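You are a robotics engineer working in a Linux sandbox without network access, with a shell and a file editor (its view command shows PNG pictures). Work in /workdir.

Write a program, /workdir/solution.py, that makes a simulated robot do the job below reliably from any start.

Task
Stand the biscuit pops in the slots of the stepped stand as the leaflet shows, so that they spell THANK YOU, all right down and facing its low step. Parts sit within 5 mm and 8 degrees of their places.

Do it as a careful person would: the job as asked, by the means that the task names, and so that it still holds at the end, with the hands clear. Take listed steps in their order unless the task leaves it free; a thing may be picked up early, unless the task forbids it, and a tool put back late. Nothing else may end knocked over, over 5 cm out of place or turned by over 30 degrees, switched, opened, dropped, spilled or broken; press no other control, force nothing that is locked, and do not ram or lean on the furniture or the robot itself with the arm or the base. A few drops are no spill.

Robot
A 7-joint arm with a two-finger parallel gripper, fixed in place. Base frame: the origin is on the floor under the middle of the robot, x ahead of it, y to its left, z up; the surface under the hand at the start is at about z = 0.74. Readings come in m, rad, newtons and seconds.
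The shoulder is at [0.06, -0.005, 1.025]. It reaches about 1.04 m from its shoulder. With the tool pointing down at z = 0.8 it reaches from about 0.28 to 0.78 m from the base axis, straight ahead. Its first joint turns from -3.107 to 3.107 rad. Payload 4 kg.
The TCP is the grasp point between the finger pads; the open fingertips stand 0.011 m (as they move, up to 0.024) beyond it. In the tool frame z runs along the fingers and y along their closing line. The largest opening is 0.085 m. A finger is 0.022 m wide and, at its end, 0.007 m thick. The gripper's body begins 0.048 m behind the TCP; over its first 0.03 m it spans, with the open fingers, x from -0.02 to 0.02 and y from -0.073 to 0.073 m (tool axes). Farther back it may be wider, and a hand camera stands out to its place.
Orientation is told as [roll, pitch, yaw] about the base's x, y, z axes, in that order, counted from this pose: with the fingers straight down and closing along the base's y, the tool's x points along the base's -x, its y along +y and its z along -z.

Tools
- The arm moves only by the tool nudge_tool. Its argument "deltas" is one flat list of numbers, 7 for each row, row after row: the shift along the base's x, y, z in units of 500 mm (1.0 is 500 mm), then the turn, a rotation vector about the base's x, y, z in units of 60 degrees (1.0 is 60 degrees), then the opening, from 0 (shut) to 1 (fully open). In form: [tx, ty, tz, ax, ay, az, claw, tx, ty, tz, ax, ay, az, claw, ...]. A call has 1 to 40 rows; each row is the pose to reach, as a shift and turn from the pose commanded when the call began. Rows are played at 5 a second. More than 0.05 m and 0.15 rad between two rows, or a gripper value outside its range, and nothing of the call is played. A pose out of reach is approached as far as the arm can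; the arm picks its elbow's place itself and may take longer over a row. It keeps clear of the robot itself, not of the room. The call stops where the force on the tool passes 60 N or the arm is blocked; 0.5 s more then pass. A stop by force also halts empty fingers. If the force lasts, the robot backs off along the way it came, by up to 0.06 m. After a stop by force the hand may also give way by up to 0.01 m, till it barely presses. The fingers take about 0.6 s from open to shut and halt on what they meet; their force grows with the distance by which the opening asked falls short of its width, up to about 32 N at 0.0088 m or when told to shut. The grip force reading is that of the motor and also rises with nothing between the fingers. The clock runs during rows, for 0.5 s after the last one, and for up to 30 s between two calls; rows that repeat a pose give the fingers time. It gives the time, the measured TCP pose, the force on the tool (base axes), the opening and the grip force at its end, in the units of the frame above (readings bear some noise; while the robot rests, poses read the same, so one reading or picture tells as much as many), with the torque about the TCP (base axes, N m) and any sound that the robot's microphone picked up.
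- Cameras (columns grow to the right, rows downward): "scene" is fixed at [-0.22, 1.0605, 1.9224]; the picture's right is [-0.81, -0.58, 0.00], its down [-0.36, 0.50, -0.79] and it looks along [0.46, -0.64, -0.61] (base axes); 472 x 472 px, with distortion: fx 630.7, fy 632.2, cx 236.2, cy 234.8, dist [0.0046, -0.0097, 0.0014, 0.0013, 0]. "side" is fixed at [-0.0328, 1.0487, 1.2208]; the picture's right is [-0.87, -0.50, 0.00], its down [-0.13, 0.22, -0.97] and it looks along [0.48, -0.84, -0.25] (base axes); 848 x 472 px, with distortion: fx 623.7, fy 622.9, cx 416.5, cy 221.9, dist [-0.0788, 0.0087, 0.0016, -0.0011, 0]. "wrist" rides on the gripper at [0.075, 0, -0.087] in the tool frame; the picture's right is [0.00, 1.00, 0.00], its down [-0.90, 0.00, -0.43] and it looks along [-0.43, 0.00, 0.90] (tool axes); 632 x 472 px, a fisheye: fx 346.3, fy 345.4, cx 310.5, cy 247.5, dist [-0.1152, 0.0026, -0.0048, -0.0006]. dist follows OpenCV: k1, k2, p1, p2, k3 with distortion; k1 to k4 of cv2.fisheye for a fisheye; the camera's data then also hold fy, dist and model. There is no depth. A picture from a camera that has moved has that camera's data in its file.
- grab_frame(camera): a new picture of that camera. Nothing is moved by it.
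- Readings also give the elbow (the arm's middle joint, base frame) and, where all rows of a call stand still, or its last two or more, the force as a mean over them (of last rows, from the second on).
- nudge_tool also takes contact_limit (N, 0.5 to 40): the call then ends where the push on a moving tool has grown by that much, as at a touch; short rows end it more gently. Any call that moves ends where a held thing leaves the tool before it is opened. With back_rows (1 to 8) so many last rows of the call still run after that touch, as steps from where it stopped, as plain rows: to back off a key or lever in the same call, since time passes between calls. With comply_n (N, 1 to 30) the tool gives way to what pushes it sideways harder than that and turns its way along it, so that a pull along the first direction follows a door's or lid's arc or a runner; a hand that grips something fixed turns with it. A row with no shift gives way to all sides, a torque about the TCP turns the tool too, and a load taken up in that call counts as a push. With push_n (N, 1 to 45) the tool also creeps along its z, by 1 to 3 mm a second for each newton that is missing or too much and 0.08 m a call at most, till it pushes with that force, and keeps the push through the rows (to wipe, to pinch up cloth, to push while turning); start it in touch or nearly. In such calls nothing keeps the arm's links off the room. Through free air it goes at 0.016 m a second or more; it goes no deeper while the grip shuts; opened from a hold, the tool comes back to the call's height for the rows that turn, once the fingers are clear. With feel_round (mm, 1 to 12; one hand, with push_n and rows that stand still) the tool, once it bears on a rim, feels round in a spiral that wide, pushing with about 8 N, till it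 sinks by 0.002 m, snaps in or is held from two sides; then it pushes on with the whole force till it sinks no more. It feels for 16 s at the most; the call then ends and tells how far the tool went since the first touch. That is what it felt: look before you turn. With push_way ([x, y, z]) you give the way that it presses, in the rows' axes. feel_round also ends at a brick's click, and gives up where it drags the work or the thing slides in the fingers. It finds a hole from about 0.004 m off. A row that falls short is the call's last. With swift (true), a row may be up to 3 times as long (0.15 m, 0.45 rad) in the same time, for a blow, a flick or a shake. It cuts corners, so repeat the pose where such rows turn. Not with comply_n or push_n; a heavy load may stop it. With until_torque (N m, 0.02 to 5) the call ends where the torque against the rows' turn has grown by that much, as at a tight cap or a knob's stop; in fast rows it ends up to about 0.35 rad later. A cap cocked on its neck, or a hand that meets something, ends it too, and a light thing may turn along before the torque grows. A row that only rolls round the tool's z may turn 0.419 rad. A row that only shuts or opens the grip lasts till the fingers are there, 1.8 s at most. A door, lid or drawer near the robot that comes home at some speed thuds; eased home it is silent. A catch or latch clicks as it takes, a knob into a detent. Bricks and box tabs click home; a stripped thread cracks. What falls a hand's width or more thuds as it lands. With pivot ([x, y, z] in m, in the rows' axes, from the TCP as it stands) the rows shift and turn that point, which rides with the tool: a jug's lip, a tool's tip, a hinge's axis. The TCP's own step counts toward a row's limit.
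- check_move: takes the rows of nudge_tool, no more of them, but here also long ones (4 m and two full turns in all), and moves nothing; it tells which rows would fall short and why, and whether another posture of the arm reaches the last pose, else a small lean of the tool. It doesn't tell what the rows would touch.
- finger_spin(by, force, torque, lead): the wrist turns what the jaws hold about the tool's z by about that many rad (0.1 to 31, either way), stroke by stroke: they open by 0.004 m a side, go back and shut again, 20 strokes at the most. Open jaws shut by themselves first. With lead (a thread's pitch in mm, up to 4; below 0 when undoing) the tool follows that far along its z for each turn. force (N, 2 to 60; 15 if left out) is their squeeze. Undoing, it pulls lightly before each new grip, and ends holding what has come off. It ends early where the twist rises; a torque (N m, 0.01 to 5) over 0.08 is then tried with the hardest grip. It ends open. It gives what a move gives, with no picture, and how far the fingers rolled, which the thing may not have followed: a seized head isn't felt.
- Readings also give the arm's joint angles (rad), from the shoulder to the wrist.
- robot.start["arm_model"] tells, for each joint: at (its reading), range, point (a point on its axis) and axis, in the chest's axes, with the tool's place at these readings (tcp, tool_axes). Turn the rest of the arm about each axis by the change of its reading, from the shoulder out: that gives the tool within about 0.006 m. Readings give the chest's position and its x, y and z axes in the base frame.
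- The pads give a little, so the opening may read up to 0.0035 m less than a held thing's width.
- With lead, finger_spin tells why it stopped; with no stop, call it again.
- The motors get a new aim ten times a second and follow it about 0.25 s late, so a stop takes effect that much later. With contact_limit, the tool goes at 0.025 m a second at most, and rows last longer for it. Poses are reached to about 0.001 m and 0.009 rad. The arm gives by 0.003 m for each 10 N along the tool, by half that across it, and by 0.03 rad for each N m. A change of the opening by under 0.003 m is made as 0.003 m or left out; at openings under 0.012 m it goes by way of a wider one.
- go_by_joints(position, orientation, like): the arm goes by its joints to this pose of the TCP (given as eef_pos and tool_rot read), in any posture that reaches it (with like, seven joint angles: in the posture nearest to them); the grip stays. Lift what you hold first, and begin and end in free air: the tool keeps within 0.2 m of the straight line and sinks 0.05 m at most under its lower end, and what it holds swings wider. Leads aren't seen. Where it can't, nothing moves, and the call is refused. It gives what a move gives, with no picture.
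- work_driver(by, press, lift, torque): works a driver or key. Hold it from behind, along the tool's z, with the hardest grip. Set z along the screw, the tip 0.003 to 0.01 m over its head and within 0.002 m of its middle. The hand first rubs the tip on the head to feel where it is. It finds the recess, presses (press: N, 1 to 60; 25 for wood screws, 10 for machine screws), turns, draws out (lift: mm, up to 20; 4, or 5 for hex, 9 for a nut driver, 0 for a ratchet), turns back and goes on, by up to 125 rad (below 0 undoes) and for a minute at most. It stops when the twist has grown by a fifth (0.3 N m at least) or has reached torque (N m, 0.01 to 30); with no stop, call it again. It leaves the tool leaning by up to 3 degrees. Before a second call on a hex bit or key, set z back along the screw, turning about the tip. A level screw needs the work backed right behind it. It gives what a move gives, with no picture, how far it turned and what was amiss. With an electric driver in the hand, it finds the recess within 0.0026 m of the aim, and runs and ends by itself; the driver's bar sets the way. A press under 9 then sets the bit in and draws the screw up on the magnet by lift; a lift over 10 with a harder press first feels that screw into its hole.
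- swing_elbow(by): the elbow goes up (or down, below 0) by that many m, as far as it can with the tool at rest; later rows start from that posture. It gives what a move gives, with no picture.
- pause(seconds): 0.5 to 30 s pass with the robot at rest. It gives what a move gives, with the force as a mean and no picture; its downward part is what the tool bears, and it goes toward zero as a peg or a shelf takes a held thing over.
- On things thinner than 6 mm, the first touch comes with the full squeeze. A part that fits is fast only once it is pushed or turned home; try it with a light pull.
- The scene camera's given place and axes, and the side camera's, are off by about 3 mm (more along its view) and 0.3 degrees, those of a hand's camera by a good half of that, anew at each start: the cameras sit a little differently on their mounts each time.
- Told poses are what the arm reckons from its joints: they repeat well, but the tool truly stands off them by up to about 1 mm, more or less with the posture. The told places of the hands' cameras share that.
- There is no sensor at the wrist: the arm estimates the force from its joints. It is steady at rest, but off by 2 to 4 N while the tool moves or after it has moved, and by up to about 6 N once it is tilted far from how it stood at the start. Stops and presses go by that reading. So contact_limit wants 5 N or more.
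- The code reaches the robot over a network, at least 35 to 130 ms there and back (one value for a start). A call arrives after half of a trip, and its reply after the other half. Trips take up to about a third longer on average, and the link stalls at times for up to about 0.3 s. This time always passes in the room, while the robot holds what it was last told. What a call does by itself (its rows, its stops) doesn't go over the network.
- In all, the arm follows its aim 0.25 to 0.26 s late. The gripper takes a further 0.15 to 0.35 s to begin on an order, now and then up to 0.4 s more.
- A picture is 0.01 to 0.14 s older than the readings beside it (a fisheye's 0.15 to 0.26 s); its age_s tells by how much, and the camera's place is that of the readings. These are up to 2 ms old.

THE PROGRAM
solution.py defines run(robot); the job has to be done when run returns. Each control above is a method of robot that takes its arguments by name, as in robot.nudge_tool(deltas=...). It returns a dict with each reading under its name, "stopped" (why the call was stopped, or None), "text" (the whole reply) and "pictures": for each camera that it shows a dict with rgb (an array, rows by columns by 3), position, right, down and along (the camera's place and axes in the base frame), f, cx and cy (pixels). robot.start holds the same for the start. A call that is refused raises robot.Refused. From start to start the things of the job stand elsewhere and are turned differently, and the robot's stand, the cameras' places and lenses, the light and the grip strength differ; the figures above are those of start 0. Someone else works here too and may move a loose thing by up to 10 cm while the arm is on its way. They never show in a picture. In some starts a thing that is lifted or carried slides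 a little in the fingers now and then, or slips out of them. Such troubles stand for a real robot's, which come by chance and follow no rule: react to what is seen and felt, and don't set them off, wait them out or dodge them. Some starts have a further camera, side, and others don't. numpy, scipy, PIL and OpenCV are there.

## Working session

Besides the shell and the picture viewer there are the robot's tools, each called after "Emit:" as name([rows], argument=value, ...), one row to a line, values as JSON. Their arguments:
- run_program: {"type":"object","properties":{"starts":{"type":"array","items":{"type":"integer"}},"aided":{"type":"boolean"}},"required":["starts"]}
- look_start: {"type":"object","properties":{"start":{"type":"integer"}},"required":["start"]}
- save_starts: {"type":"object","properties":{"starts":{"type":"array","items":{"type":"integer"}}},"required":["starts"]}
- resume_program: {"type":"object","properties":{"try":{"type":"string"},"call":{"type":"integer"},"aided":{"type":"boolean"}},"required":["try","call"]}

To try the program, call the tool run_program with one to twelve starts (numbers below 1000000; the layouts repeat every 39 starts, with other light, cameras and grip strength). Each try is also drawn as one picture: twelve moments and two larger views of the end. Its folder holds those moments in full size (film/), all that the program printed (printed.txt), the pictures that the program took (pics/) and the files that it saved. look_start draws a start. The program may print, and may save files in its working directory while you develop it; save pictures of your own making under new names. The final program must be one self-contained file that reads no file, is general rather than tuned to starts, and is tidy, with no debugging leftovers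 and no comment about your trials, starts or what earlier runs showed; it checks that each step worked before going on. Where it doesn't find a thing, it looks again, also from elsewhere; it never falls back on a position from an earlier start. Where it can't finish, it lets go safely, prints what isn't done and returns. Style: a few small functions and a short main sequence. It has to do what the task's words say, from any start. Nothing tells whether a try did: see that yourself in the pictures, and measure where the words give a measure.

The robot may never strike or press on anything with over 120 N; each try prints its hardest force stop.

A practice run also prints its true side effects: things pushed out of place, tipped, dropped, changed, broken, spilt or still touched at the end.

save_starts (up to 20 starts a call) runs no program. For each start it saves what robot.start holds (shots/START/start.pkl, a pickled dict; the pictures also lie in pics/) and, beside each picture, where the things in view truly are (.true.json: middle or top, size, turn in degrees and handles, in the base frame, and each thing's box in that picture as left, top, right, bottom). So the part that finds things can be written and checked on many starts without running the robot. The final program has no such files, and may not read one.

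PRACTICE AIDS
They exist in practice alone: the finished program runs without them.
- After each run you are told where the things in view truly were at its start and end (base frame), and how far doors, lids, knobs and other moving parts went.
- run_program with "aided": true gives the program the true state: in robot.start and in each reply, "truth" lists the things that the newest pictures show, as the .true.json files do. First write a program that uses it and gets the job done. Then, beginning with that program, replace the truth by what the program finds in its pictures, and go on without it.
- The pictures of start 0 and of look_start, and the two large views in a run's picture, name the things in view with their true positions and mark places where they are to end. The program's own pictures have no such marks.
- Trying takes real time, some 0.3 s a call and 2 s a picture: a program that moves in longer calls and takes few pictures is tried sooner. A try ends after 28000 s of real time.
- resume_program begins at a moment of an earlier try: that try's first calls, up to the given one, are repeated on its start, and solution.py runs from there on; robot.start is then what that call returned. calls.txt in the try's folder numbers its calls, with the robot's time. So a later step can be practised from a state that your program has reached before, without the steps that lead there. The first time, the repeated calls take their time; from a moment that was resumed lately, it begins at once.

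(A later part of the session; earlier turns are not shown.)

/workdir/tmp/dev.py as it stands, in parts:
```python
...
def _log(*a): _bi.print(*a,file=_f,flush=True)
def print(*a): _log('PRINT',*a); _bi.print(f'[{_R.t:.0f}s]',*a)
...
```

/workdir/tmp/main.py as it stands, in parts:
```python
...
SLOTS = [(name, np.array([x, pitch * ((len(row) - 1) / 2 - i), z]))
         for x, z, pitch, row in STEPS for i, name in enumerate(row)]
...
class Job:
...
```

```bash
cd /workdir && cp tmp/main.py tmp/main_v4.py && cat > tmp/inj3.py <<'E'

_fill=Job.fill
def _fill2(j,name,slot):
    k=[i for i,(n,s) in enumerate(SLOTS) if s is slot][0]
    g=np.random.default_rng(k+int(abs(sum(_R.start['joint angles']))*1e4))
    if k in (1,4,9):
        d=np.r_[g.uniform(-0.06,0.02),g.uniform(-0.08,0.08),0,g.uniform(-0.2,0.2)]; j.stand=j.stand+d; print('stand memory off by',d)
    if k in (2,6,10):
        d=np.r_[g.uniform(-0.06,0.02),g.uniform(-0.08,0.08),0,g.uniform(-0.2,0.2)]; j.pops=[(n,p+d) for n,p in j.pops]; print('pops memory off by',d)
    _log('=== FILL',k,name); _fill(j,name,slot)
Job.fill=_fill2
E
cat tmp/main.py tmp/dev.py tmp/inj3.py > solution.py; sed -n '/^class Job/,$p' tmp/main.py | sed -n '40,260p'; awk 'length>120{print FILENAME": "FNR": "length}' tmp/main.py
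```

```text
        self.arm.unwind()
        self.find_stand()
        views = [self.look_from(face_grip(at(self.stand, (-LANE, 0, 0.925)), side)) for side in (1, -1)]
        self.stand, self.arm.mount = calibrate(views, self.stand)
        for centre in self.survey_places()[:2]:
            self.survey(centre)

    def survey_places(self):
        return [np.array([x, self.stand[1] + y * side, BLOCK_TOP + SEATED, 0])
                for x, y in ((0.62, 0.29), (0.53, 0.38), (0.7, 0.38)) for side in (-1, 1)]

    def survey(self, centre):
        """Replace what is known of the pops round a place by what a new picture shows."""
        found = self.look_from(before(centre, inward(centre), 0.18, 0.13)).pops(centre, (0.12, 0.16))
        self.pops = [(name if abs(pop[1] - centre[1]) > 0.25 else None, pop) for name, pop in self.pops] + squared(
            [(name, pop) for name, pop in found if any(abs(offset_from(self.stand, pop)[:2]) > (0.075, 0.14))])

    def find_standing(self, name):
        """Go before a pop of this name in a block and give its place, or None if there is none."""
        for centre in [None, *self.survey_places()]:
            if centre is not None:
                self.survey(centre)
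            for known in [pop for seen, pop in self.pops if seen == name]:
                pop = self.look_from(before(known, inward(known))).standing(name, known, (6 * MM, 6 * MM))
                if pop is not None and abs(pop[3] - known[3]) < radians(8):
                    return np.r_[pop[:3], known[3]]
        return None

    def looks_down(self, place):
        """Two views of a place from above, one after the other: the hand's shadow may spoil one."""
        x, side = max(place[0], SPOT[0]), inward(place)
        for shift in (0, 0.09 * np.sign(0.5 - x)):
            yield self.look_from(before(np.array([x + shift, place[1] + 0.03 * side, 0.93, 0]), side, 0, 0))

    def lying_near(self, name, place, heights=(TABLE,)):
        """Place of a pop that lies flat about here, at one of these heights, and whether its face is up; or None."""
        best, found = 0.5, None
        for view in self.looks_down(place):
            score, *pop = view.lying(name, [np.r_[place[:2], z, 0] for z in heights], (0.04, 0.04, pi))
            if score > best:
                best, found = score, pop
            if best > 0.65:
                break
        return found

    def lying_there(self, name, place):
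        found = self.lying_near(name, place)
        if not found:
            raise Trouble("the pop is not where it was laid")
        return found

    def touch_down(self, goal, early):
        """Lower the hand towards a pose; give the pose in which it touched, which may be so much too early."""
        self.arm.go(*self.route(raised(goal, 0.116)))
        height = self.arm.feel(raised(goal, 0.018), step=5 * MM) + 0.018
        if height < early + 0.021:
            height = self.arm.feel(goal, step=1.5 * MM)
        if height > early:
            raise Trouble("something is in the fingers' way")
        return raised(goal, height)

    def brush(self, place, way):
        """Set the fingertips down at a place, or lightly on the biscuit there, and draw them a way along."""
        self.arm.gap = 0.012
        start = raised(self.touch_down(pose(place[:3] + 0.024 * UP, UP, homeward_spin(place)), 0.012), -2 * MM)
        end = start + np.r_[way, 0, 0, 0]
        self.arm.go(start, end, raised(end, 0.03), step=8 * MM)

    def tip_over(self, glimpse):
        """Lay a pop flat that rests on its rim; tell where it should lie then."""
        pop = next((pop for view in self.looks_down(glimpse) for pop in view.strays(glimpse, (0.03, 0.03))), None)
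        if pop is None:
            return glimpse
        way = 0.03 * np.sign(offset_from(pop, SPOT)[1]) * axes(pop[3])[1]
        self.brush(pop + np.r_[7 * MM * UP - way, 0], way)
        return pop[:3] + way

    def pull_clear(self, name, pop):
        """Draw a lying pop out if it is too near the stand or a block for the hand; give its place."""
        things = [self.seat(slot) for _, slot in SLOTS] + [place for _, place in self.pops]
        near = [thing[0] for thing in things if norm((thing - at(pop, (-0.041, 0, 0)))[:2]) < 0.08]
        if not near or pop[0] > min(near):
            return pop
        way = np.array([-0.07, 0, 0])
        self.brush(np.r_[pop[:3] + 3 * MM * UP, self.stand[3]], way)
        return self.lying_there(name, pop[:3] + 0.7 * way)[0]

    def has_room(self, place):
        """Whether the hand can go there and stay clear of the robot and of the table's ends."""
        return norm(place[:2]) > 0.28 and abs(place[1] - self.stand[1]) < 0.5

    def find_lying(self, name):
        """Place of a fallen pop of this name and whether its face is up, or None."""
        for left in (0, -0.13, -0.26, -0.39, 0.13, 0.26, 0.39):
            centre, span = np.array([0.47, self.stand[1] + left, TABLE, 0]), (0.24, 0.14, pi)
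            view = self.look_from(before(centre, inward(centre), 0, 0.25))
            score, glimpse, _ = view.lying(name, [centre], span)
            found = score > 0.5 and self.has_room(glimpse) and self.lying_near(name, glimpse, (TABLE, BLOCK_TOP))
            for stray in filter(self.has_room, view.strays(centre, span)):
                if not found and all(norm(stray[:2] - pop[:2]) > 0.07 for _, pop in self.pops):
                    found = self.lying_near(name, self.tip_over(stray))
            if found:
                return found
        return None

    def find_slot(self, slot, side, tilt=0.0):
        """From the lane, see that a slot is where it was last seen; else find the stand anew."""
        for attempt in range(6):
            view = self.look_from(self.in_lane(face_grip(self.seat(slot), side, tilt)))
            stand, score = view.slots(self.stand, 6 * MM)
            shift = (view.rim(at(stand, slot), 2 * MM)[0] - at(self.stand, slot))[:3]
            self.stand = self.stand + np.r_[shift, 0]
            if score > 0.13 and norm(shift) < 1.5 * MM:
                return self.seat(slot)
            if attempt % 3 == 0:
                self.find_stand()
        raise Trouble("the slot is not in sight")

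    def choose_grip(self, pop, slot, turn):
        """Side and tilt that keep the carry within reach and the camera off the top row."""
        top_row = [self.seat(top)[:3] for _, top in SLOTS[:3]]

        def cost(choice):
            side, tilt = choice
            grip, put = face_grip(pop, side * turn, tilt), face_grip(self.seat(slot), side, tilt)
            camera = grip[:3] + attitude(grip).apply([-0.075, 0, 0.087])
            crowding = max(0, 0.075 - norm(top_row - camera, axis=1).min())
            strain = max(map(overreach, [*self.lift_path(grip, pop), raised(put, 0.04)]))
            return tilt + 100 * (strain + crowding) + 0.1 * (side != inward(pop))

        return min(((side, tilt) for side in (1, -1) for tilt in radians(range(0, 27, 2))), key=cost)

    @staticmethod
    def lift_path(grip, pop):
        free = raised(grip, 0.035)
        return [free, np.r_[grip[:2] - 0.03 * axes(pop[3])[0, :2], max(free[2], CRUISE), grip[3:]]]

    def pick_up(self, gaps, enough, *way_out):
        """Grip and lift; a stick that binds in its hole lifts the block too, which the arm feels."""
        self.way_out, self.loose = [self.arm.aim, *way_out], True
        self.arm.squeeze(gaps, enough)
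        weight = -self.arm.state["force"][2]
        self.arm.go(way_out[0], step=0.012, rest=3)
        if -self.arm.state["force"][2] > weight + 4.5:
            self.put_down(*self.way_out[:2])
            raise Trouble("the stick binds in its hole")
        self.arm.go(way_out[-1], rest=1)
        if not self.arm.holding():
            raise Trouble("the pop slipped out")

    def put_down(self, grip, *way_out):
        self.arm.move(*self.route(way_out[-1]), *way_out[::-1])
        self.loose = self.arm.feel(grip) > 3 * MM or not self.arm.holding()
        self.arm.fingers(0.022)
        self.arm.move(way_out[0])

    def insert(self, slot, side, tilt):
        """Steer the held stick into its slot by sight and touch, and let go once it is felt to be down."""
        for left in (0, 4 * MM, -4 * MM):
            seat = self.find_slot(slot, side, tilt)
            ready = at(seat, (-0.015, 0, 0.04))
            self.arm.go(face_grip(ready, side, tilt))
            if not self.arm.holding():
                raise Trouble("the pop slipped out")
            due = at(ready, (1.5 * MM, 0, -STICK))
            tip, score = self.arm.look().fit(TIP, due, (4 * MM, 0, 0), (0.5 * MM, 1, 1))
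            back = offset_from(ready, tip if score > 0.3 else due)[0]
            goal = face_grip(at(seat, (-back, left, MM)), side, tilt)
            self.arm.go(raised(goal, 0.039), rest=1)
            if self.arm.feel(goal) < 0.014:
                self.arm.fingers(0.018)
                self.arm.go(raised(goal, 0.035), before(seat, side))
                return
            self.arm.go(raised(goal, 0.039), step=0.012, rest=0)
        raise Trouble("the stick does not go into its slot")

    def transfer(self, pop, slot, turn=1):
        """Take a standing pop by its faces and set it in a slot; turn -1 turns it round on the way."""
        side, tilt = self.choose_grip(pop, slot, turn)
        self.arm.gap = 0.022
        self.arm.go(*self.route(raised(face_grip(pop, side * turn, tilt), 0.035)))
        for back in (0, -4 * MM, 4 * MM):
            grip = face_grip(at(pop, (back, 0, 0)), side * turn, tilt)
            if back:
                self.arm.go(raised(self.arm.aim, 0.015), raised(grip, 0.03))
            if self.arm.feel(grip, step=5 * MM) < 3 * MM:
                break
        else:
            raise Trouble("something is in the fingers' way")
        self.pops = [(name if norm(other[:3] - pop[:3]) > 0.02 else None, other) for name, other in self.pops]
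        self.pick_up(BY_FACES, 9, *self.lift_path(grip, pop))
        self.insert(slot, side, tilt)

    def take_lying(self, pop, slant, spin):
        """Take a lying pop by its stick, with the fingertips just over what it lies on."""
        grip = stick_grip(np.r_[pop[:2], TABLE], axes(pop[3])[0], UP, slant, spin)
        self.arm.gap = 0.022
        touch = self.touch_down(raised(grip, -6 * MM), pop[2] - TABLE + 0.023)
        self.arm.go(raised(touch, 1.2 * MM))
        self.pick_up(BY_STICK, 3.2 if self.arm.strength < STICK_BEARS else 1.8, raised(touch, 0.03))

    def rescue(self, name, slot):
        """Bring a fallen pop to a free spot and stand it up in its slot; tell whether there was one."""
        found = self.find_lying(name)
        if not found:
            return False
        pop, side = self.pull_clear(name, found[0]), 1 if offset_from(self.seat(slot), SHOULDER)[1] > 0 else -1
        spot, spin = np.r_[SPOT, pi - side * pi / 2], homeward_spin(pop)
        self.take_lying(pop, 0, spin)
        grip = stick_grip(spot, axes(spot[3])[0], UP, 0, (spot[3] + spin - pop[3]) % (2 * pi))
        self.put_down(raised(grip, MM), raised(grip, 0.03))
        self.loose = True
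        seat = self.find_slot(slot, side)
        pop, face_up = self.lying_there(name, spot)
        self.take_lying(pop, SLANT, pop[3] % (2 * pi))
        base = at(seat, (2.5 * MM if face_up else 6.5 * MM, 0, 6 * MM))
        goal = stick_grip(base, UP, -axes(seat[3])[0], SLANT, seat[3] + pi - side * pi)
        self.arm.go(*self.route(raised(goal, 0.028)))
        if self.arm.feel(goal) > 6 * MM:
            raise Trouble("the stick does not go into its slot")
        self.arm.fingers(0.022)
tmp/main.py: 252: 121
tmp/main.py: 382: 123
```

Emit:
run_program(starts=[23,24], aided=true)

```text
start 23: the program ran to its end; ended at 583 s after 321 calls; force stops 0; side effects: none; picture: runs/036_start23/film.png
truly, at the start (base frame, m): stepped stand middle [0.586, 0.048, 0.795], turned -95.0 degrees; teddy biscuit pop middle [0.632, 0.367, 0.794], turned -82.0 degrees; flower biscuit pop middle [0.652, -0.317, 0.793], turned -90.0 degrees; teddy biscuit pop middle [0.575, -0.23, 0.794], turned -90.0 degrees; letter t biscuit pop middle [0.559, 0.329, 0.794], turned -82.0 degrees; letter h biscuit pop middle [0.646, 0.252, 0.794], turned -82.0 degrees; letter a biscuit pop middle [0.651, -0.201, 0.794], turned -90.0 degrees; letter n biscuit pop middle [0.575, -0.288, 0.794], turned -90.0 degrees; letter k biscuit pop middle [0.623, 0.425, 0.794], turned -82.0 degrees; heart biscuit pop middle [0.552, 0.386, 0.793], turned -82.0 degrees; letter y biscuit pop middle [0.575, -0.172, 0.794], turned -90.0 degrees; letter o biscuit pop middle [0.638, 0.31, 0.794], turned -82.0 degrees; letter u biscuit pop middle [0.567, 0.271, 0.794], turned -82.0 degrees; heart biscuit pop middle [0.652, -0.259, 0.793], turned -90.0 degrees; waiting block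 middle [0.616, -0.245, 0.754], turned -90.0 degrees
truly, at the end (base frame, m): stepped stand middle [0.586, 0.048, 0.795], turned -95.0 degrees; teddy biscuit pop middle [0.626, -0.036, 0.876], turned -95.0 degrees; flower biscuit pop middle [0.633, 0.044, 0.875], turned -95.0 degrees; teddy biscuit pop middle [0.64, 0.124, 0.876], turned -95.0 degrees; letter t biscuit pop middle [0.595, 0.156, 0.836], turned -95.0 degrees; letter h biscuit pop middle [0.587, 0.102, 0.836], turned -95.0 degrees; letter a biscuit pop middle [0.582, 0.049, 0.836], turned -95.0 degrees; letter n biscuit pop middle [0.577, -0.005, 0.836], turned -95.0 degrees; letter k biscuit pop middle [0.573, -0.059, 0.836], turned -95.0 degrees; heart biscuit pop middle [0.524, -0.055, 0.795], turned -95.0 degrees; letter y biscuit pop middle [0.537, 0.107, 0.796], turned -95.0 degrees; letter o biscuit pop middle [0.532, 0.052, 0.796], turned -95.0 degrees; letter u biscuit pop middle [0.527, -0.002, 0.796], turned -95.0 degrees; heart biscuit pop middle [0.542, 0.16, 0.795], turned -95.0 degrees
[70s] stand memory off by [0.0023 0.059  0.     0.0687]
[111s] pops memory off by [-0.0351 -0.0674  0.      0.0389]
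[203s] stand memory off by [0.014  0.0432 0.     0.1567]
[274s] pops memory off by [-0.0395  0.0194  0.     -0.19  ]
[409s] stand memory off by [-0.0297 -0.0729  0.      0.0849]
[453s] pops memory off by [-0.0539  0.0799  0.     -0.1191]
[576s] All pops stand in their slots.

start 24: the program ran to its end; ended at 1248 s after 564 calls; force stops 0; side effects: none; picture: runs/036_start24/film.png
truly, at the start (base frame, m): stepped stand middle [0.664, -0.006, 0.795], turned -79.0 degrees; teddy biscuit pop middle [0.671, 0.315, 0.794], turned -97.0 degrees; flower biscuit pop middle [0.708, -0.363, 0.793], turned -75.0 degrees; teddy biscuit pop middle [0.612, -0.298, 0.794], turned -75.0 degrees; letter t biscuit pop middle [0.591, 0.296, 0.794], turned -97.0 degrees; letter h biscuit pop middle [0.656, 0.2, 0.794], turned -97.0 degrees; letter a biscuit pop middle [0.677, -0.251, 0.794], turned -75.0 degrees; letter n biscuit pop middle [0.626, -0.355, 0.794], turned -75.0 degrees; letter k biscuit pop middle [0.676, 0.373, 0.794], turned -97.0 degrees; heart biscuit pop middle [0.598, 0.353, 0.793], turned -97.0 degrees; letter y biscuit pop middle [0.596, -0.243, 0.794], turned -75.0 degrees; letter o biscuit pop middle [0.663, 0.258, 0.794], turned -97.0 degrees; letter u biscuit pop middle [0.584, 0.238, 0.794], turned -97.0 degrees; heart biscuit pop middle [0.693, -0.307, 0.793], turned -75.0 degrees
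truly, at the end (base frame, m): stepped stand middle [0.664, -0.006, 0.795], turned -79.0 degrees; teddy biscuit pop middle [0.726, -0.075, 0.876], turned -79.0 degrees; flower biscuit pop middle [0.71, 0.004, 0.875], turned -79.0 degrees; teddy biscuit pop middle [0.694, 0.082, 0.876], turned -79.0 degrees; letter t biscuit pop middle [0.639, 0.1, 0.836], turned -79.0 degrees; letter h biscuit pop middle [0.649, 0.047, 0.836], turned -79.0 degrees; letter a biscuit pop middle [0.663, -0.005, 0.836], turned -79.0 degrees; letter n biscuit pop middle [0.626, -0.355, 0.794], turned -75.0 degrees; letter k biscuit pop middle [0.681, -0.113, 0.836], turned -79.0 degrees; heart biscuit pop middle [0.634, -0.121, 0.795], turned -79.0 degrees; letter y biscuit pop middle [0.6, 0.037, 0.796], turned -79.0 degrees; letter o biscuit pop middle [0.612, -0.015, 0.796], turned -79.0 degrees; letter u biscuit pop middle [0.622, -0.07, 0.796], turned -79.0 degrees; heart biscuit pop middle [0.592, 0.091, 0.795], turned -79.0 degrees
[71s] stand memory off by [-0.0411  0.0762  0.     -0.039 ]
[113s] pops memory off by [-0.0356 -0.0102  0.     -0.0431]
[209s] stand memory off by [-0.0087 -0.0787  0.      0.0183]
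[275s] pops memory off by [ 0.0136 -0.0781  0.      0.1251]
[297s] N: stopped in row 4: the held thing left the tool; the commanded pose is now the measured one
[414s] N: something is in the fingers' way
[532s] N: something is in the fingers' way
[649s] N: something is in the fingers' way
[765s] N: something is in the fingers' way
[870s] stand memory off by [ 0.0047 -0.0424  0.      0.0283]
[908s] pops memory off by [-0.0592 -0.0679  0.      0.0255]
[956s] O: stopped in row 9: the held thing left the tool; the commanded pose is now the measured one
[1241s] Not in place: N
```

```bash
cd /workdir && grep -n -A75 -m1 "PRINT N: stopped" runs/036_start24/out.txt | sed -E 's/ T \[[^]]*\]//; s/ j \[[^]]*\]//' | cut -c1-150; grep -n -B6 -m1 "PRINT N: stopped" runs/036_start24/out.txt | sed -E 's/ T \[[^]]*\]//; s/ j \[[^]]*\]//' | cut -c1-150; sed -n '/    def rescue/,$p' tmp/main.py | sed -n '19,90p'
```

```text
243:PRINT N: stopped in row 4: the held thing left the tool; the commanded pose is now the measured one
244-  #156 t298.1 fingers 3 p [0.6266, -0.354, 0.883] F [-0.5, -0.3, 0.4] o 0.0219 0.0  
245-  #157 t299.3 withdraw 3 p [0.6262, -0.3542, 0.9189] F [-1.4, 0.3, 1.6] o 0.0219 0.0  
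246-  #158 t303.9 withdraw 20 p [0.4852, -0.1241, 1.0368] F [0.4, -2.2, 0.0] o 0.0219 0.2  
247-  #159 t307.1 withdraw 13 p [0.4195, -0.0002, 1.0805] F [-1.0, -0.1, 1.0] o 0.0219 0.0  
248-  #160 t308.5 joints [0.4202, 0.0001, 1.0799] None
249-  #161 PIC 40 is_set fill
250-POPS (0.006, 0.003)
251-  #162 t311.6 go 12 p [0.5652, -0.0799, 0.9249] F [-1.3, -0.3, 0.2] o 0.0219 0.1  
252-  #163 PIC 41 look_from <genexpr>
253-POPS (0.006, 0.003)
254-  #164 t316.4 go 20 p [0.5566, -0.0821, 0.9547] F [-2.4, 1.2, -0.2] o 0.0219 0.0  
255-  #165 t319.0 go 10 p [0.5659, -0.0797, 0.9251] F [-1.1, -0.4, 1.1] o 0.0219 0.1  
256-  #166 PIC 42 look_from <genexpr>
257-POPS (0.006, 0.003)
258-  #167 t321.7 go 10 p [0.4697, -0.0061, 1.0183] F [-0.7, 1.3, -0.4] o 0.0219 0.1  
259-  #168 PIC 43 look_from find_lying
260-LYING 0.32 [ 0.6338  0.1314  0.74   -2.9256]
261-LYING 0.35 [0.2676 0.009  0.74   0.5956]
262-  #169 t330.2 go 10 p [0.47, -0.1353, 1.0184] F [-0.8, 0.4, -0.9] o 0.0219 0.0  
263-  #170 PIC 44 look_from find_lying
264-LYING 0.3 [ 0.6146 -0.093   0.74    1.8588]
265-LYING 0.44 [ 0.2691 -0.2641  0.74    0.0065]
266-  #171 t338.6 go 10 p [0.4696, -0.2652, 1.0183] F [-0.2, -0.3, 0.2] o 0.0219 0.0  
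267-  #172 PIC 45 look_from find_lying
268-LYING 0.32 [ 0.5896 -0.2798  0.74   -1.309 ]
269-LYING 0.37 [ 0.2658 -0.3499  0.74   -0.0131]
270-  #173 t348.5 go 10 p [0.4696, -0.3954, 1.0183] F [-1.0, 1.1, 0.1] o 0.0219 0.0  
271-  #174 PIC 46 look_from find_lying
272-LYING 0.29 [ 0.5854 -0.2703  0.74   -1.4072]
273-LYING 0.38 [ 0.2695 -0.4281  0.74    0.0393]
274-  #175 t361.1 go 20 p [0.4692, -0.0049, 1.0185] F [-1.7, 1.4, 0.2] o 0.0219 0.1  
275-  #176 t363.7 go 10 p [0.4696, 0.1245, 1.0182] F [-1.0, -0.2, -0.6] o 0.0219 0.2  
276-  #177 PIC 47 look_from find_lying
277-LYING 0.31 [ 0.635   0.1354  0.74   -2.906 ]
278-LYING 0.4 [ 0.3871  0.2665  0.74   -1.1454]
279-  #178 t373.7 go 10 p [0.4695, 0.2543, 1.0179] F [-0.4, 0.6, -0.6] o 0.0219 0.0  
280-  #179 PIC 48 look_from find_lying
281-LYING 0.34 [ 0.7048  0.2847  0.74   -1.6886]
282-LYING 0.38 [ 0.6465  0.114   0.74   -2.9976]
283-  #180 t383.9 go 14 p [0.6213, 0.4192, 0.9574] F [-0.6, 0.3, 0.3] o 0.0219 0.1  
284-  #181 PIC 49 look_from looks_down
285-  #182 t385.7 go 5 p [0.5314, 0.4234, 0.9583] F [0.5, 1.3, 1.9] o 0.0219 0.1  
286-  #183 PIC 50 look_from looks_down
287-  #184 t387.5 go 5 p [0.6217, 0.419, 0.9577] F [-1.2, 0.7, -0.4] o 0.0219 0.1  
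288-  #185 PIC 51 look_from looks_down
289-LYING 0.27 [0.5811 0.4215 0.74   1.4726]
290-LYING 0.31 [ 0.6281  0.3833  0.74   -1.9111]
291-  #186 t389.7 go 5 p [0.5314, 0.4234, 0.9579] F [-1.1, -0.2, 0.9] o 0.0219 0.0  
292-  #187 PIC 52 look_from looks_down
293-LYING 0.25 [0.6233 0.4065 0.74   3.0434]
294-LYING 0.29 [0.6302 0.4031 0.74   1.3548]
295-  #188 t392.6 go 9 p [0.4699, 0.3848, 1.0183] F [-2.2, 0.0, -1.8] o 0.0219 0.0  
296-  #189 PIC 53 look_from find_lying
297-LYING 0.29 [ 0.7053  0.2841  0.74   -1.7017]
298-LYING 0.39 [ 0.5484  0.5265  0.74   -1.9242]
299-  #190 t402.0 go 11 p [0.6202, 0.3933, 0.958] F [-0.8, -0.8, 0.9] o 0.0219 0.0  
300-  #191 PIC 54 look_from looks_down
301-  #192 t403.8 go 5 p [0.5301, 0.3943, 0.9581] F [-0.8, 0.8, 0.0] o 0.0219 0.0  
302-  #193 PIC 55 look_from looks_down
303-  #194 t407.8 go 13 p [0.6423, 0.3597, 0.9088] F [-0.8, 0.9, 0.0] o 0.0119 0.1  
304-  #195 t412.6 feel 20 p [0.6427, 0.3599, 0.819] F [-1.9, 0.5, 0.7] o 0.0119 0.1 stopped in row 20: the force on the tool changed by as much as was
305-FEEL touch_down 8.0
306-  #196 t414.5 feel 18 p [0.6427, 0.3595, 0.8186] F [-1.8, -1.0, 2.9] o 0.0119 0.0 stopped in row 6: the force on the tool changed by as much as wa
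307-FEEL touch_down 25.6
308-PRINT N: something is in the fingers' way
309-  #197 t416.1 fingers 3 p [0.642, 0.3594, 0.8189] F [-2.2, -0.2, 2.8] o 0.0219 0.4  
310-  #198 t417.3 withdraw 3 p [0.6423, 0.3598, 0.8529] F [-1.2, -1.1, 0.0] o 0.0219 0.1  
311-  #199 t421.7 withdraw 19 p [0.4192, -0.0, 1.0789] F [-2.2, 0.8, -0.4] o 0.0219 0.1  
312-  #200 t422.7 joints [0.4201, -0.0004, 1.0799] None
313-  #201 PIC 56 is_set fill
314-POPS (0.006, 0.003)
315-  #202 t425.9 go 12 p [0.5659, -0.0792, 0.9248] F [0.2, 0.2, 0.8] o 0.0219 0.1  
316-  #203 PIC 57 look_from <genexpr>
317-POPS (0.006, 0.003)
318-  #204 t430.6 go 20 p [0.5566, -0.0814, 0.9544] F [-2.1, 1.3, 0.7] o 0.0219 0.2  
237-  #151 t290.1 go 5 p [0.6259, -0.3533, 0.8829] F [-1.8, 0.0, -0.6] o 0.0224 0.1  
238-  #152 t292.3 feel 8 p [0.6265, -0.354, 0.848] F [-0.8, 0.8, 1.6] o 0.0224 0.1  
239-FEEL transfer -0.0
240-  #153 t293.9 fingers 3 p [0.6266, -0.354, 0.8478] F [-0.9, 0.9, 1.8] o 0.0143 0.1  
241-  #154 t295.5 fingers 3 p [0.6266, -0.3541, 0.8478] F [-1.1, 0.9, 2.0] o 0.0108 15.0  
242-  #155 t296.7 go 6 p [0.6267, -0.3539, 0.8834] F [-0.4, -0.5, 0.6] o 0.0073 0.4 stopped in row 4: the held thing left the tool; the commanded pose
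243:PRINT N: stopped in row 4: the held thing left the tool; the commanded pose is now the measured one
            raise Trouble("the stick does not go into its slot")
        self.arm.fingers(0.022)
        self.arm.go(goal + np.r_[0.07 * attitude(goal).apply(UP), 0, 0, 0])
        self.loose, self.backward = face_up, not face_up
        self.withdraw()
        return face_up or self.fetch(name, slot)

    def fetch(self, name, slot):
        """Set a standing pop in a slot; tell whether there was one."""
        if self.backward:
            self.transfer(at(self.seat(slot), (3 * MM, 0, 0)), slot, turn=-1)
            return True
        pop = self.find_standing(name)
        if pop is not None:
            self.transfer(pop, slot)
        return pop is not None

    def is_set(self, name, slot):
        """Whether the pop stands right down in its slot, seen from here or else from close by."""
        seat = self.seat(slot)
        return self.arm.look().shows(name, seat) or any(
            self.look_from(before(seat, side)).shows(name, seat) for side in (1, -1))

    def withdraw(self):
        """Put back what the hand still holds, and go home."""
        held = self.arm.holding()
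        self.arm.fingers(self.arm.gap if held else 0.022)
        self.arm.move(raised(self.arm.aim, 0.035))
        if held:
            self.put_down(*self.way_out)
        self.arm.move(*self.route(HOME))
        self.arm.unwind()

    def fill(self, name, slot):
        """Bring a pop into a slot, trying again until it is seen to stand there."""
        self.loose = self.backward = False
        for attempt in range(5):
            try:
                if attempt and self.is_set(name, slot):
                    return
                ways = (self.rescue, self.fetch) if self.loose else (self.fetch, self.rescue)
                if not any(way(name, slot) for way in ways):
                    print(f"{name}: no such pop is in sight")
                    return
            except Trouble as trouble:
                print(f"{name}: {trouble}")
                self.withdraw()


def run(robot):
    job = Job(robot)
    try:
        job.prepare()
        for name, slot in SLOTS:
            job.fill(name, slot)
        view = job.look_from(before(job.seat(SLOTS[5][1]), 1, 0.2, 0.12))
        missing = [name for name, slot in SLOTS if not (view.shows(name, job.seat(slot)) or job.is_set(name, slot))]
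        print("Not in place: " + ", ".join(missing) if missing else "All pops stand in their slots.")
    except Trouble as trouble:
        print(f"The job is not done: {trouble}")
    job.withdraw()
```

```bash
cd /workdir && cat -n tmp/main.py | sed -n 1,380p
```

```text
     1	"""Stand the biscuit pops in the stepped stand so that they spell THANK YOU.
     2	
     3	A place is [x, y, z, heading]; a thing's own axes are back, left and up, and a pop's origin is the
     4	middle of its biscuit. A tool pose is [x, y, z, lean about x, lean about y, spin]. The spin stays
     5	between 0 and a full turn, so the wrist never winds up. Things are found by fitting models of their
     6	colour edges to the pictures of the hand camera.
     7	"""
     8	import cv2
     9	import numpy as np
    10	from numpy import pi, radians
    11	from numpy.linalg import norm
    12	from scipy import ndimage
    13	from scipy.optimize import least_squares
    14	from scipy.spatial.transform import Rotation
    15	
    16	# ---------------------------------------------------------------- the job and its measures
    17	
    18	MM = 0.001
    19	UP = np.array([0.0, 0.0, 1.0])
    20	TABLE, BLOCK_TOP = 0.74, 0.768
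    21	STICK, SEATED = 0.074, 0.052  # a biscuit's middle over its stick's tip, and over its slot's mouth
    22	# The leaflet's steps, in order: how far back, how high, the slots' pitch, the pops from the left.
    23	STEPS = [(0.05, 0.85, 0.080, ["teddy", "flower", "teddy"]),
    24	         (0.00, 0.81, 0.054, ["T", "H", "A", "N", "K"]),
    25	         (-0.05, 0.77, 0.054, ["heart", "Y", "O", "U", "heart"])]
    26	SLOTS = [(name, np.array([x, pitch * ((len(row) - 1) / 2 - i), z]))
    27	         for x, z, pitch, row in STEPS for i, name in enumerate(row)]
    28	
    29	HOME = np.array([0.42, 0, 1.08, 0, 0, pi / 2])
    30	POSTURE = [0, 0.25, 0, 1.5, 0, 1.4, -1.57]
    31	SHOULDER, WRIST, REACH = np.array([0.06, 0, 1.025]), 0.31, 0.722
    32	CRUISE, LANE = 0.955, 0.12  # the hand travels this high, this far before the stand's middle
    33	SPOT = np.array([0.38, 0, TABLE])  # the middle of the free table
    34	SLANT = radians(55)  # lean of the hand as it takes a lying pop to stand it up
    35	BY_FACES, BY_STICK = np.array([7.5, 6, 4.5]) * MM, np.arange(9.4, 7, -0.25) * MM  # the openings to try
    36	STICK_BEARS = 21  # N of grip force
    37	
    38	
    39	class Trouble(Exception):
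    40	    """A step did not work."""
    41	
    42	
    43	def axes(heading):
    44	    """Back, left and up of a thing with this heading."""
    45	    c, s = np.cos(heading), np.sin(heading)
    46	    return np.array([[c, s, 0], [-s, c, 0], UP])
    47	
    48	
    49	def at(place, offset):
    50	    """The place that lies at an offset in another place's own axes."""
    51	    return np.r_[place[:3] + np.asarray(offset) @ axes(place[3]), place[3]]
    52	
    53	
    54	def offset_from(place, point):
    55	    return axes(place[3]) @ (point[:3] - place[:3])
    56	
    57	
    58	def lattice(place, span, step):
    59	    """Places round a place: span and step are for back, left and heading."""
    60	    ticks = [np.linspace(-s, s, 2 * round(s / d) + 1) for s, d in zip(span, step)]
    61	    grid = np.stack(np.meshgrid(*ticks), -1).reshape(-1, 3)
    62	    return place + np.c_[grid[:, :2] @ axes(place[3])[:2], grid[:, 2]]
    63	
    64	
    65	# ---------------------------------------------------------------- edge models
    66	# A model has one row for each bit of edge: a point on either side and the change of tone between.
    67	# They are drawn in mm, with outlines running anticlockwise.
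    68	
    69	def tone(rgb):
    70	    """Colour and brightness on a log scale: steps in it don't depend on the light."""
    71	    r, g, b = np.moveaxis(np.log(np.float32(rgb) + 6), -1, 0)
    72	    return np.stack([r - g, b - g, 0.133 * (r + g + b)], -1)
    73	
    74	
    75	def edge(path, inner, outer, colours, spacing=3):
    76	    path = np.array(path, float)
    77	    length = np.r_[0, np.cumsum(norm(np.diff(path, axis=0), axis=1))]
    78	    ticks = np.linspace(0, length[-1], round(length[-1] / spacing) + 1)
    79	    knots = np.stack([np.interp(ticks, length, column) for column in path.T], 1)
    80	    middle, ahead = (knots[1:] + knots[:-1]) / 2, np.diff(knots, axis=0)
    81	    out = ahead[:, ::-1] * [1, -1] / norm(ahead, axis=1)[:, None]
    82	    contrast = np.tile(tone(colours[0]) - tone(colours[1]), (len(out), 1))
    83	    return np.c_[middle + inner * out, middle + outer * out, contrast]
    84	
    85	
    86	def stroke(path, width, colours, spacing=3):
    87	    return np.r_[edge(path, 0, width, colours, spacing), edge(path, 0, -width, colours, spacing)]
    88	
    89	
    90	def drawn(origin, plane, *edges):
    91	    rows = np.concatenate(edges)
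    92	    return np.c_[(origin + rows[:, :2] @ plane) * MM, (origin + rows[:, 2:4] @ plane) * MM, rows[:, 4:]]
    93	
    94	
    95	def ring(rx, ry=None, x=0, y=0, start=0):
    96	    angle = np.linspace(start, 2 * pi, 49)
    97	    return np.c_[x + rx * np.cos(angle), y + (ry or rx) * np.sin(angle)]
    98	
    99	
   100	def mirrored(*half):
   101	    return np.r_[np.array(half), np.array(half[-2::-1]) * [-1, 1]]
   102	
   103	
   104	WHITE, GREY, BLACK, CREAM = (200, 200, 200), (140, 140, 140), (55, 55, 55), (225, 205, 180)
   105	WOOD, SHADE, BIRCH, GOLD = (190, 150, 105), (155, 118, 78), (185, 145, 100), (170, 145, 90)
   106	BISCUIT, FUR, BROWN, YELLOW = (205, 150, 90), (185, 140, 105), (135, 105, 75), (195, 170, 60)
   107	PINK, GREEN, PURPLE, INK, ROSE = (200, 105, 130), (120, 165, 120), (145, 110, 175), (95, 35, 55), (130, 85, 100)
   108	FLAT, FRONT, SIDE = np.array([[(0, -1, 0), (1, 0, 0)], [(0, -1, 0), UP], [(1, 0, 0), UP]])
   109	HEART = mirrored((0, -20.5), (17.5, -2.5), (22, 6), (22, 12.5), (17.5, 18.5), (11, 20.5), (4.5, 17.5), (0, 12.5))
   110	TEDDY = mirrored((0, -21), (16, -21), (21, -16), (22, -11), (19, -5), (12.5, 1), (15.5, 8), (16, 19), (12, 23),
   111	                 (8, 20.5), (0, 21))
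   112	FLOWER = ring(1) * (19 + 1.7 * np.cos(np.linspace(0, 12 * pi, 49)))[:, None]
   113	LETTERS = {"T": [[(-8, 10), (8, 10)], [(0, 9), (0, -10.5)]],
   114	           "H": [[(-7.3, 10.5), (-7.3, -10.5)], [(7.3, 10.5), (7.3, -10.5)], [(-4.5, 0), (4.5, 0)]],
   115	           "A": [[(-8.3, -11), (0, 11), (8.3, -11)], [(-3.5, -3.5), (3.5, -3.5)]],
   116	           "N": [[(-7.3, -10.5), (-7.3, 10.5), (7.3, -10.5), (7.3, 10.5)]],
   117	           "K": [[(-6.8, 10.5), (-6.8, -10.5)], [(7.2, 10.5), (-5, 0), (7.2, -10.5)]],
   118	           "Y": [[(-8.5, 10.5), (0, 0), (8.5, 10.5)], [(0, 0), (0, -10.5)]],
   119	           "O": [ring(8.8, 10)],
   120	           "U": [[(-7.5, 10.5), *ring(7.5, y=-2.8, start=pi), (7.5, 10.5)]]}
   121	
   122	
   123	def decoration(name):
   124	    """The rim of a pop's icing, and the marks that are piped on it."""
   125	    if name == "teddy":
   126	        eyes = [edge(ring(1, x=x, y=12), -1, 2, (BROWN, FUR), 1.5) for x in (-7.3, 7.3)]
   127	        muzzle = edge(ring(5.4, y=5), -1.5, 1.5, (CREAM, FUR))
   128	        belly = edge(HEART * 0.28 - [0, 10.5], -1.5, 1.5, (PINK, FUR), 1.5)
   129	        return edge(TEDDY[5:-5] * 0.9, -1.5, 1.5, (FUR, BISCUIT)), [*eyes, muzzle, belly]
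   130	    if name == "flower":
   131	        return edge(FLOWER, -2, 2, (YELLOW, BISCUIT)), [edge(ring(5.5), -2, 2, (WHITE, YELLOW), 2)]
   132	    if name == "heart":
   133	        return edge(HEART, -2, 2, (PURPLE, BISCUIT)), []
   134	    icing = GREEN if name in "YOU" else PINK
   135	    return edge(ring(19.6), -2, 2, (icing, BISCUIT), 4), [stroke(line, 3, (INK, icing)) for line in LETTERS[name]]
   136	
   137	
   138	def standing_pop(name):
   139	    rim, marks = decoration(name)
   140	    return np.concatenate([drawn((-4.8, 0, 0), FRONT, rim)] + [drawn((-6.8, 0, 0), FRONT, mark) for mark in marks])
   141	
   142	
   143	def lying_pop(name, face_up):
   144	    """A pop that lies flat, head to the back; the origin is on the table under its biscuit."""
   145	    stick = edge([(-4.75, -26), (-4.75, -72), (4.75, -72), (4.75, -26)], -2, 2, (BIRCH, SHADE), 4)
   146	    if face_up:
   147	        rim, marks = decoration(name)
   148	        return np.r_[drawn((0, 0, 9), FLAT, rim, *marks)[::2], drawn((0, 0, 4), FLAT, stick)]
   149	    outline = {"teddy": TEDDY, "heart": HEART * 1.03, "flower": FLOWER * 1.05}.get(name, ring(21.5))
   150	    return np.r_[drawn((0, 0, 10), FLAT, edge(outline, -2, 2, (BISCUIT, SHADE), 4)), drawn((0, 0, 8), FLAT, stick)]
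   151	
   152	
   153	def stand_step(x, z):
   154	    """The pink stripe on a step's riser, and the ends of its tread."""
   155	    stripe = stroke([(-138, 0), (138, 0)], 14, (ROSE, WHITE), 20)
   156	    ends = [edge([(140 * s, -20 * s), (140 * s, 20 * s)], -5, 5, (WHITE, WOOD), 6) for s in (1, -1)]
   157	    return np.r_[drawn((x - 25, 0, z - 11.5), FRONT, stripe), drawn((x, 0, z), FLAT, *ends)]
   158	
   159	
   160	FACES = {name: standing_pop(name) for name, _ in SLOTS}
   161	STAND = np.concatenate([stand_step(x / MM, z / MM) for x, z, _, _ in STEPS])
   162	RIM = drawn((0, 0, 0.5), FLAT, edge(mirrored((0, -4.4), (7, -4.4), (8.3, -3), (8.3, 3), (7, 4.4), (0, 4.4)),
   163	                                    0, 2.5, (GOLD, WHITE), 1.5))
   164	RIMS = np.concatenate([RIM[::2] + np.r_[slot, slot, 0, 0, 0] for _, slot in SLOTS])
   165	TIP = drawn((0, 0, 0), SIDE, stroke([(0, 0), (0, 16)], 2.5, (BIRCH, GREY), 2))  # a stick's end, edge on
   166	
   167	
   168	# ---------------------------------------------------------------- seeing
   169	
   170	class View:
   171	    """A picture of the hand camera. mount is how far the camera sits off its told place and axes."""
   172	
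   173	    def __init__(self, picture, mount):
   174	        self.picture, self.mount = picture, mount
   175	        self.tones = tone(cv2.GaussianBlur(np.float32(picture["rgb"]), (0, 0), 0.8))
   176	
   177	    def pixels(self, points):
   178	        p = self.picture
   179	        told = np.array([p["right"], p["down"], p["along"]])
   180	        origin = (p["position"] + self.mount[:3] @ told).astype(points.dtype)
   181	        frame = (Rotation.from_rotvec(self.mount[3:]).as_matrix() @ told).astype(points.dtype)
   182	        x, y, z = np.moveaxis((points - origin) @ frame.T, -1, 0)
   183	        radius = np.hypot(x, y) + 1e-9
   184	        angle = np.arctan2(radius, z)
   185	        scale = angle * np.polyval(np.r_[p["dist"][3::-1], 1].astype(points.dtype), angle * angle) / radius
   186	        return p["cx"] + p["f"] * x * scale, p["cy"] + p["fy"] * y * scale
   187	
   188	    def tones_at(self, points, places):
   189	        (x, y, z), c, s = points.T, np.cos(places[:, 3:]), np.sin(places[:, 3:])
   190	        points = places[:, None, :3] + np.stack(np.broadcast_arrays(c * x - s * y, s * x + c * y, z), -1)
   191	        u, v = self.pixels(points)
   192	        return cv2.remap(self.tones, np.float32(u), np.float32(v), cv2.INTER_LINEAR, borderMode=cv2.BORDER_REPLICATE)
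   193	
   194	    def scores(self, model, places):
   195	        """How well the picture shows a model's edges at each place, from -1 to 1."""
   196	        inner, outer, contrast = np.split(np.float32(model), 3, axis=1)
   197	        size, scores = norm(contrast, axis=1), []
   198	        for part in np.array_split(np.float32(places), len(places) // 1000 + 1):
   199	            step = self.tones_at(inner, part) - self.tones_at(outer, part)
   200	            strength = np.sqrt(np.einsum("nmc,nmc->nm", step, step) + (size / 2) ** 2)
   201	            scores.append((np.einsum("nmc,mc->nm", step, contrast) / strength / size).mean(1))
   202	        return np.concatenate(scores)
   203	
   204	    def fit(self, model, place, span, step):
   205	        """The best place of a model within a span, and its score."""
   206	        span, step = np.array(span), np.array(step)
   207	        for _ in range(5):
   208	            places = lattice(place, span, step)
   209	            scores = self.scores(model, places)
   210	            place, span, step = places[scores.argmax()], step * (span > 0), step / 2
   211	        return place, scores.max()
   212	
   213	    def stand(self, guess):
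   214	        """The stand's place, roughly from its steps and then from its slots, and the steps' score."""
   215	        rough, score = self.fit(STAND, guess, (0.17, 0.25, radians(30)), (6 * MM, 10 * MM, radians(2.5)))
   216	        return self.slots(rough, 0.07)[0], score
   217	
   218	    def slots(self, guess, sideways):
   219	        return self.fit(RIMS, guess, (6 * MM, sideways, radians(2)), (2 * MM, 2 * MM, radians(1)))
   220	
   221	    def rim(self, guess, span):
   222	        return self.fit(RIM, guess, (span, span, 0), (MM, MM, 1))
   223	
   224	    def pops(self, centre, span):
   225	        """Name and place of each pop that stands within a span, with its face this way."""
   226	        step = (3 * MM, 3 * MM, radians(15))
   227	        places, found = lattice(centre, (*span, radians(30)), step), []
   228	        scores = np.max([self.scores(face, places) for face in FACES.values()], 0)
   229	        while scores.max() > 0.3:
   230	            guess = places[scores.argmax()]
   231	            fits = {name: self.fit(face, guess, step, step) for name, face in FACES.items()}
   232	            name = max(fits, key=lambda name: fits[name][1])
   233	            if fits[name][1] > 0.42:
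   234	                found.append((name, fits[name][0]))
   235	            scores[norm(places[:, :2] - guess[:2], axis=1) < 0.035] = 0
   236	        return found
   237	
   238	    def lying(self, name, centres, span):
   239	        """Score and place of a pop that lies flat within a span of some centres, and whether its face is up."""
   240	        step = (4 * MM, 4 * MM, radians(6))
   241	        up, down = (max((self.fit(model, centre, span, step) for centre in centres), key=lambda fit: fit[1])
   242	                    for model in (lying_pop(name, True), lying_pop(name, False)))
   243	        face_up = up[1] > min(0.6, down[1])  # the bare outline also fits a pop that lies face up
   244	        place, score = up if face_up else down
   245	        return score, place, face_up
   246	
   247	    def strays(self, centre, span):
   248	        """Thickest part and long axis of each thing of a pop's size that stands out from the smooth table."""
   249	        detail = norm(cv2.GaussianBlur(self.tones, (0, 0), 0.8) - cv2.GaussianBlur(self.tones, (0, 0), 3), axis=-1)
   250	        x, y = np.mgrid[-0.32:0.32:MM, -0.32:0.32:MM]
   251	        grid = np.stack([centre[0] + x, centre[1] + y, np.full_like(x, TABLE + 0.022)], -1)
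   252	        rough = cv2.remap(cv2.GaussianBlur(detail, (0, 0), 1.5), *np.float32(self.pixels(grid)), cv2.INTER_LINEAR) > 0.03
   253	        labels, depth, found = ndimage.label(rough)[0], ndimage.distance_transform_edt(rough), []
   254	        for label in np.flatnonzero(np.bincount(labels[rough]) > 600):
   255	            points, thickness = grid[labels == label], depth[labels == label]
   256	            middle, axis = np.average(points, 0, thickness ** 4), np.linalg.eigh(np.cov(points.T))[1][:, -1]
   257	            if thickness.max() > 8 and norm(points - middle, axis=1).max() < 0.1:
   258	                found.append(np.r_[middle, np.arctan2(axis[1], axis[0])])
   259	        return [place for place in found if all(abs(place - centre)[:2] < span[:2])]
   260	
   261	    def standing(self, name, place, span):
   262	        """Place of a pop of this name that stands within a span, or None."""
   263	        return next((pop for seen, pop in self.pops(place, span) if seen == name), None)
   264	
   265	    def shows(self, name, seat):
   266	        pop = self.standing(name, seat, (6 * MM, 3 * MM))
   267	        return pop is not None and norm(pop[:2] - seat[:2]) < 8 * MM
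   268	
   269	
   270	def squared(pops):
   271	    """The pops of one block with the heading of its rows, which is more exact than that of a face."""
   272	    if not pops:
   273	        return pops
   274	    heading = np.median([pop[3] for _, pop in pops])
   275	    back, left, _ = axes(heading) @ np.transpose([a[:3] - b[:3] for _, a in pops for _, b in pops])
   276	    row = abs(back) < 0.03
   277	    heading -= back[row] @ left[row] / (left[row] @ left[row] + 0.002)
   278	    return [(name, np.r_[pop[:3], heading]) for name, pop in pops]
   279	
   280	
   281	def calibrate(views, stand):
   282	    """The stand's exact place and the camera's mount, from the slots' rims in opposite views."""
   283	    rims = [(view, slot, *view.rim(at(stand, slot), 7 * MM)) for view in views for _, slot in SLOTS]
   284	    rims = [(view, slot, view.pixels(rim[:3])) for view, slot, rim, score in rims if score > 0.25]
   285	    if len(rims) < 10:
   286	        raise Trouble("too few of the stand's slots are in sight")
   287	
   288	    def misfit(x):
   289	        for view in views:
   290	            view.mount = x[3:]
   291	        place = np.insert(x[:3], 2, 0)
   292	        misses = [np.subtract(view.pixels(at(place, slot)[:3]), pixel) for view, slot, pixel in rims]
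   293	        return np.r_[np.ravel(misses) / 0.5, x[3:6] / 0.002, x[6:] / 0.004]
   294	
   295	    x = least_squares(misfit, np.r_[np.delete(stand, 2), np.zeros(6)], loss="soft_l1", x_scale=MM).x
   296	    return np.insert(x[:3], 2, 0), x[3:]
   297	
   298	
   299	# ---------------------------------------------------------------- tool poses
   300	
   301	def pose(position, axis, spin):
   302	    """The pose in which axis points from the fingers to the wrist."""
   303	    hinge = np.cross(UP, axis)
   304	    lean = hinge * np.arctan2(norm(hinge), axis[2]) / max(norm(hinge), 1e-9)
   305	    return np.r_[position[:3], lean[:2], spin]
   306	
   307	
   308	def attitude(pose):
   309	    return Rotation.from_rotvec([*pose[3:5], 0]) * Rotation.from_rotvec([0, 0, pose[5]])
   310	
   311	
   312	def raised(pose, height):
   313	    return pose + np.r_[0, 0, height, 0, 0, 0]
   314	
   315	
   316	def face_grip(pop, side, tilt=0.0):
   317	    """Fingers on both faces of a biscuit, from above; side 1 puts the camera and the tilt to its right."""
   318	    axis = np.array([0, -side * np.sin(tilt), np.cos(tilt)]) @ axes(pop[3])
   319	    return pose(pop[:3] + 0.028 * axis, axis, pop[3] + pi - side * pi / 2)
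   320	
   321	
   322	def stick_grip(base, head, normal, slant, spin):
   323	    """Fingers on both edges of a stick, with their lowest corner in the plane that the pop lay on."""
   324	    axis = np.sin(slant) * head + np.cos(slant) * normal
   325	    across = np.cos(slant) * head - np.sin(slant) * normal
   326	    return pose(base[:3] - 0.041 * head + 0.024 * axis - 0.011 * across, axis, spin)
   327	
   328	
   329	def overreach(pose):
   330	    return max(0, norm(pose[:3] + WRIST * attitude(pose).apply(UP) - SHOULDER) - REACH)
   331	
   332	
   333	def before(pop, side, distance=0.11, height=0.035):
   334	    """A pose for looking at a pop's face, tilted as far as the arm's reach needs."""
   335	    poses = [face_grip(at(pop, (-distance, 0, height)), side, tilt) for tilt in radians(range(0, 31, 2))]
   336	    return min(poses, key=overreach)
   337	
   338	
   339	def inward(place):
   340	    return 1 if place[1] > 0 else -1
   341	
   342	
   343	def homeward_spin(pop):
   344	    """Of the two spins that grip a lying stick, the one with the camera on the robot's side."""
   345	    bearing = np.arctan2(pop[1], pop[0] - SHOULDER[0])
   346	    return bearing + ((pop[3] - bearing + pi / 2) % pi - pi / 2) % (2 * pi)
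   347	
   348	
   349	# ---------------------------------------------------------------- the arm
   350	
   351	class Arm:
   352	    def __init__(self, robot):
   353	        self.robot, self.state = robot, robot.start
   354	        self.gap, self.mount, self.strength = 0.022, np.zeros(6), 0
   355	        self.aim = np.r_[np.zeros(5), pi + pi * np.sign(self.state["joint angles"][6])]
   356	        self.aim = self.measured()
   357	
   358	    def measured(self):
   359	        rotation = Rotation.from_euler("xyz", self.state["tool_rot"])
   360	        leaning = pose(np.array(self.state["eef_pos"]), rotation.apply(UP), self.aim[5])
   361	        return leaning + np.r_[np.zeros(5), (attitude(leaning).inv() * rotation).as_rotvec()[2]]
   362	
   363	    def unwind(self):
   364	        """Go home in a posture that leaves every joint room."""
   365	        try:
   366	            self.state = self.robot.go_by_joints(position=HOME[:3].tolist(), orientation=[0, 0, HOME[5]], like=POSTURE)
   367	            self.aim = HOME
   368	            self.aim = self.measured()
   369	        except self.robot.Refused:
   370	            self.move(HOME)
   371	
   372	    def move(self, *way, step=0.04, rest=2, **options):
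   373	        """Go through some poses in straight lines, as far as the hand gets."""
   374	        rows = [self.aim]
   375	        for goal in way:
   376	            change = goal - rows[-1]
   377	            count = int(max(norm(change[:3]) / step, norm(change[3:]) / 0.135)) + 1
   378	            rows.extend(np.linspace(rows[-1], goal, count + 1)[1:])
   379	        rows = rows[1:] + rest * rows[-1:]
   380	        for first in range(0, len(rows), 20):
```

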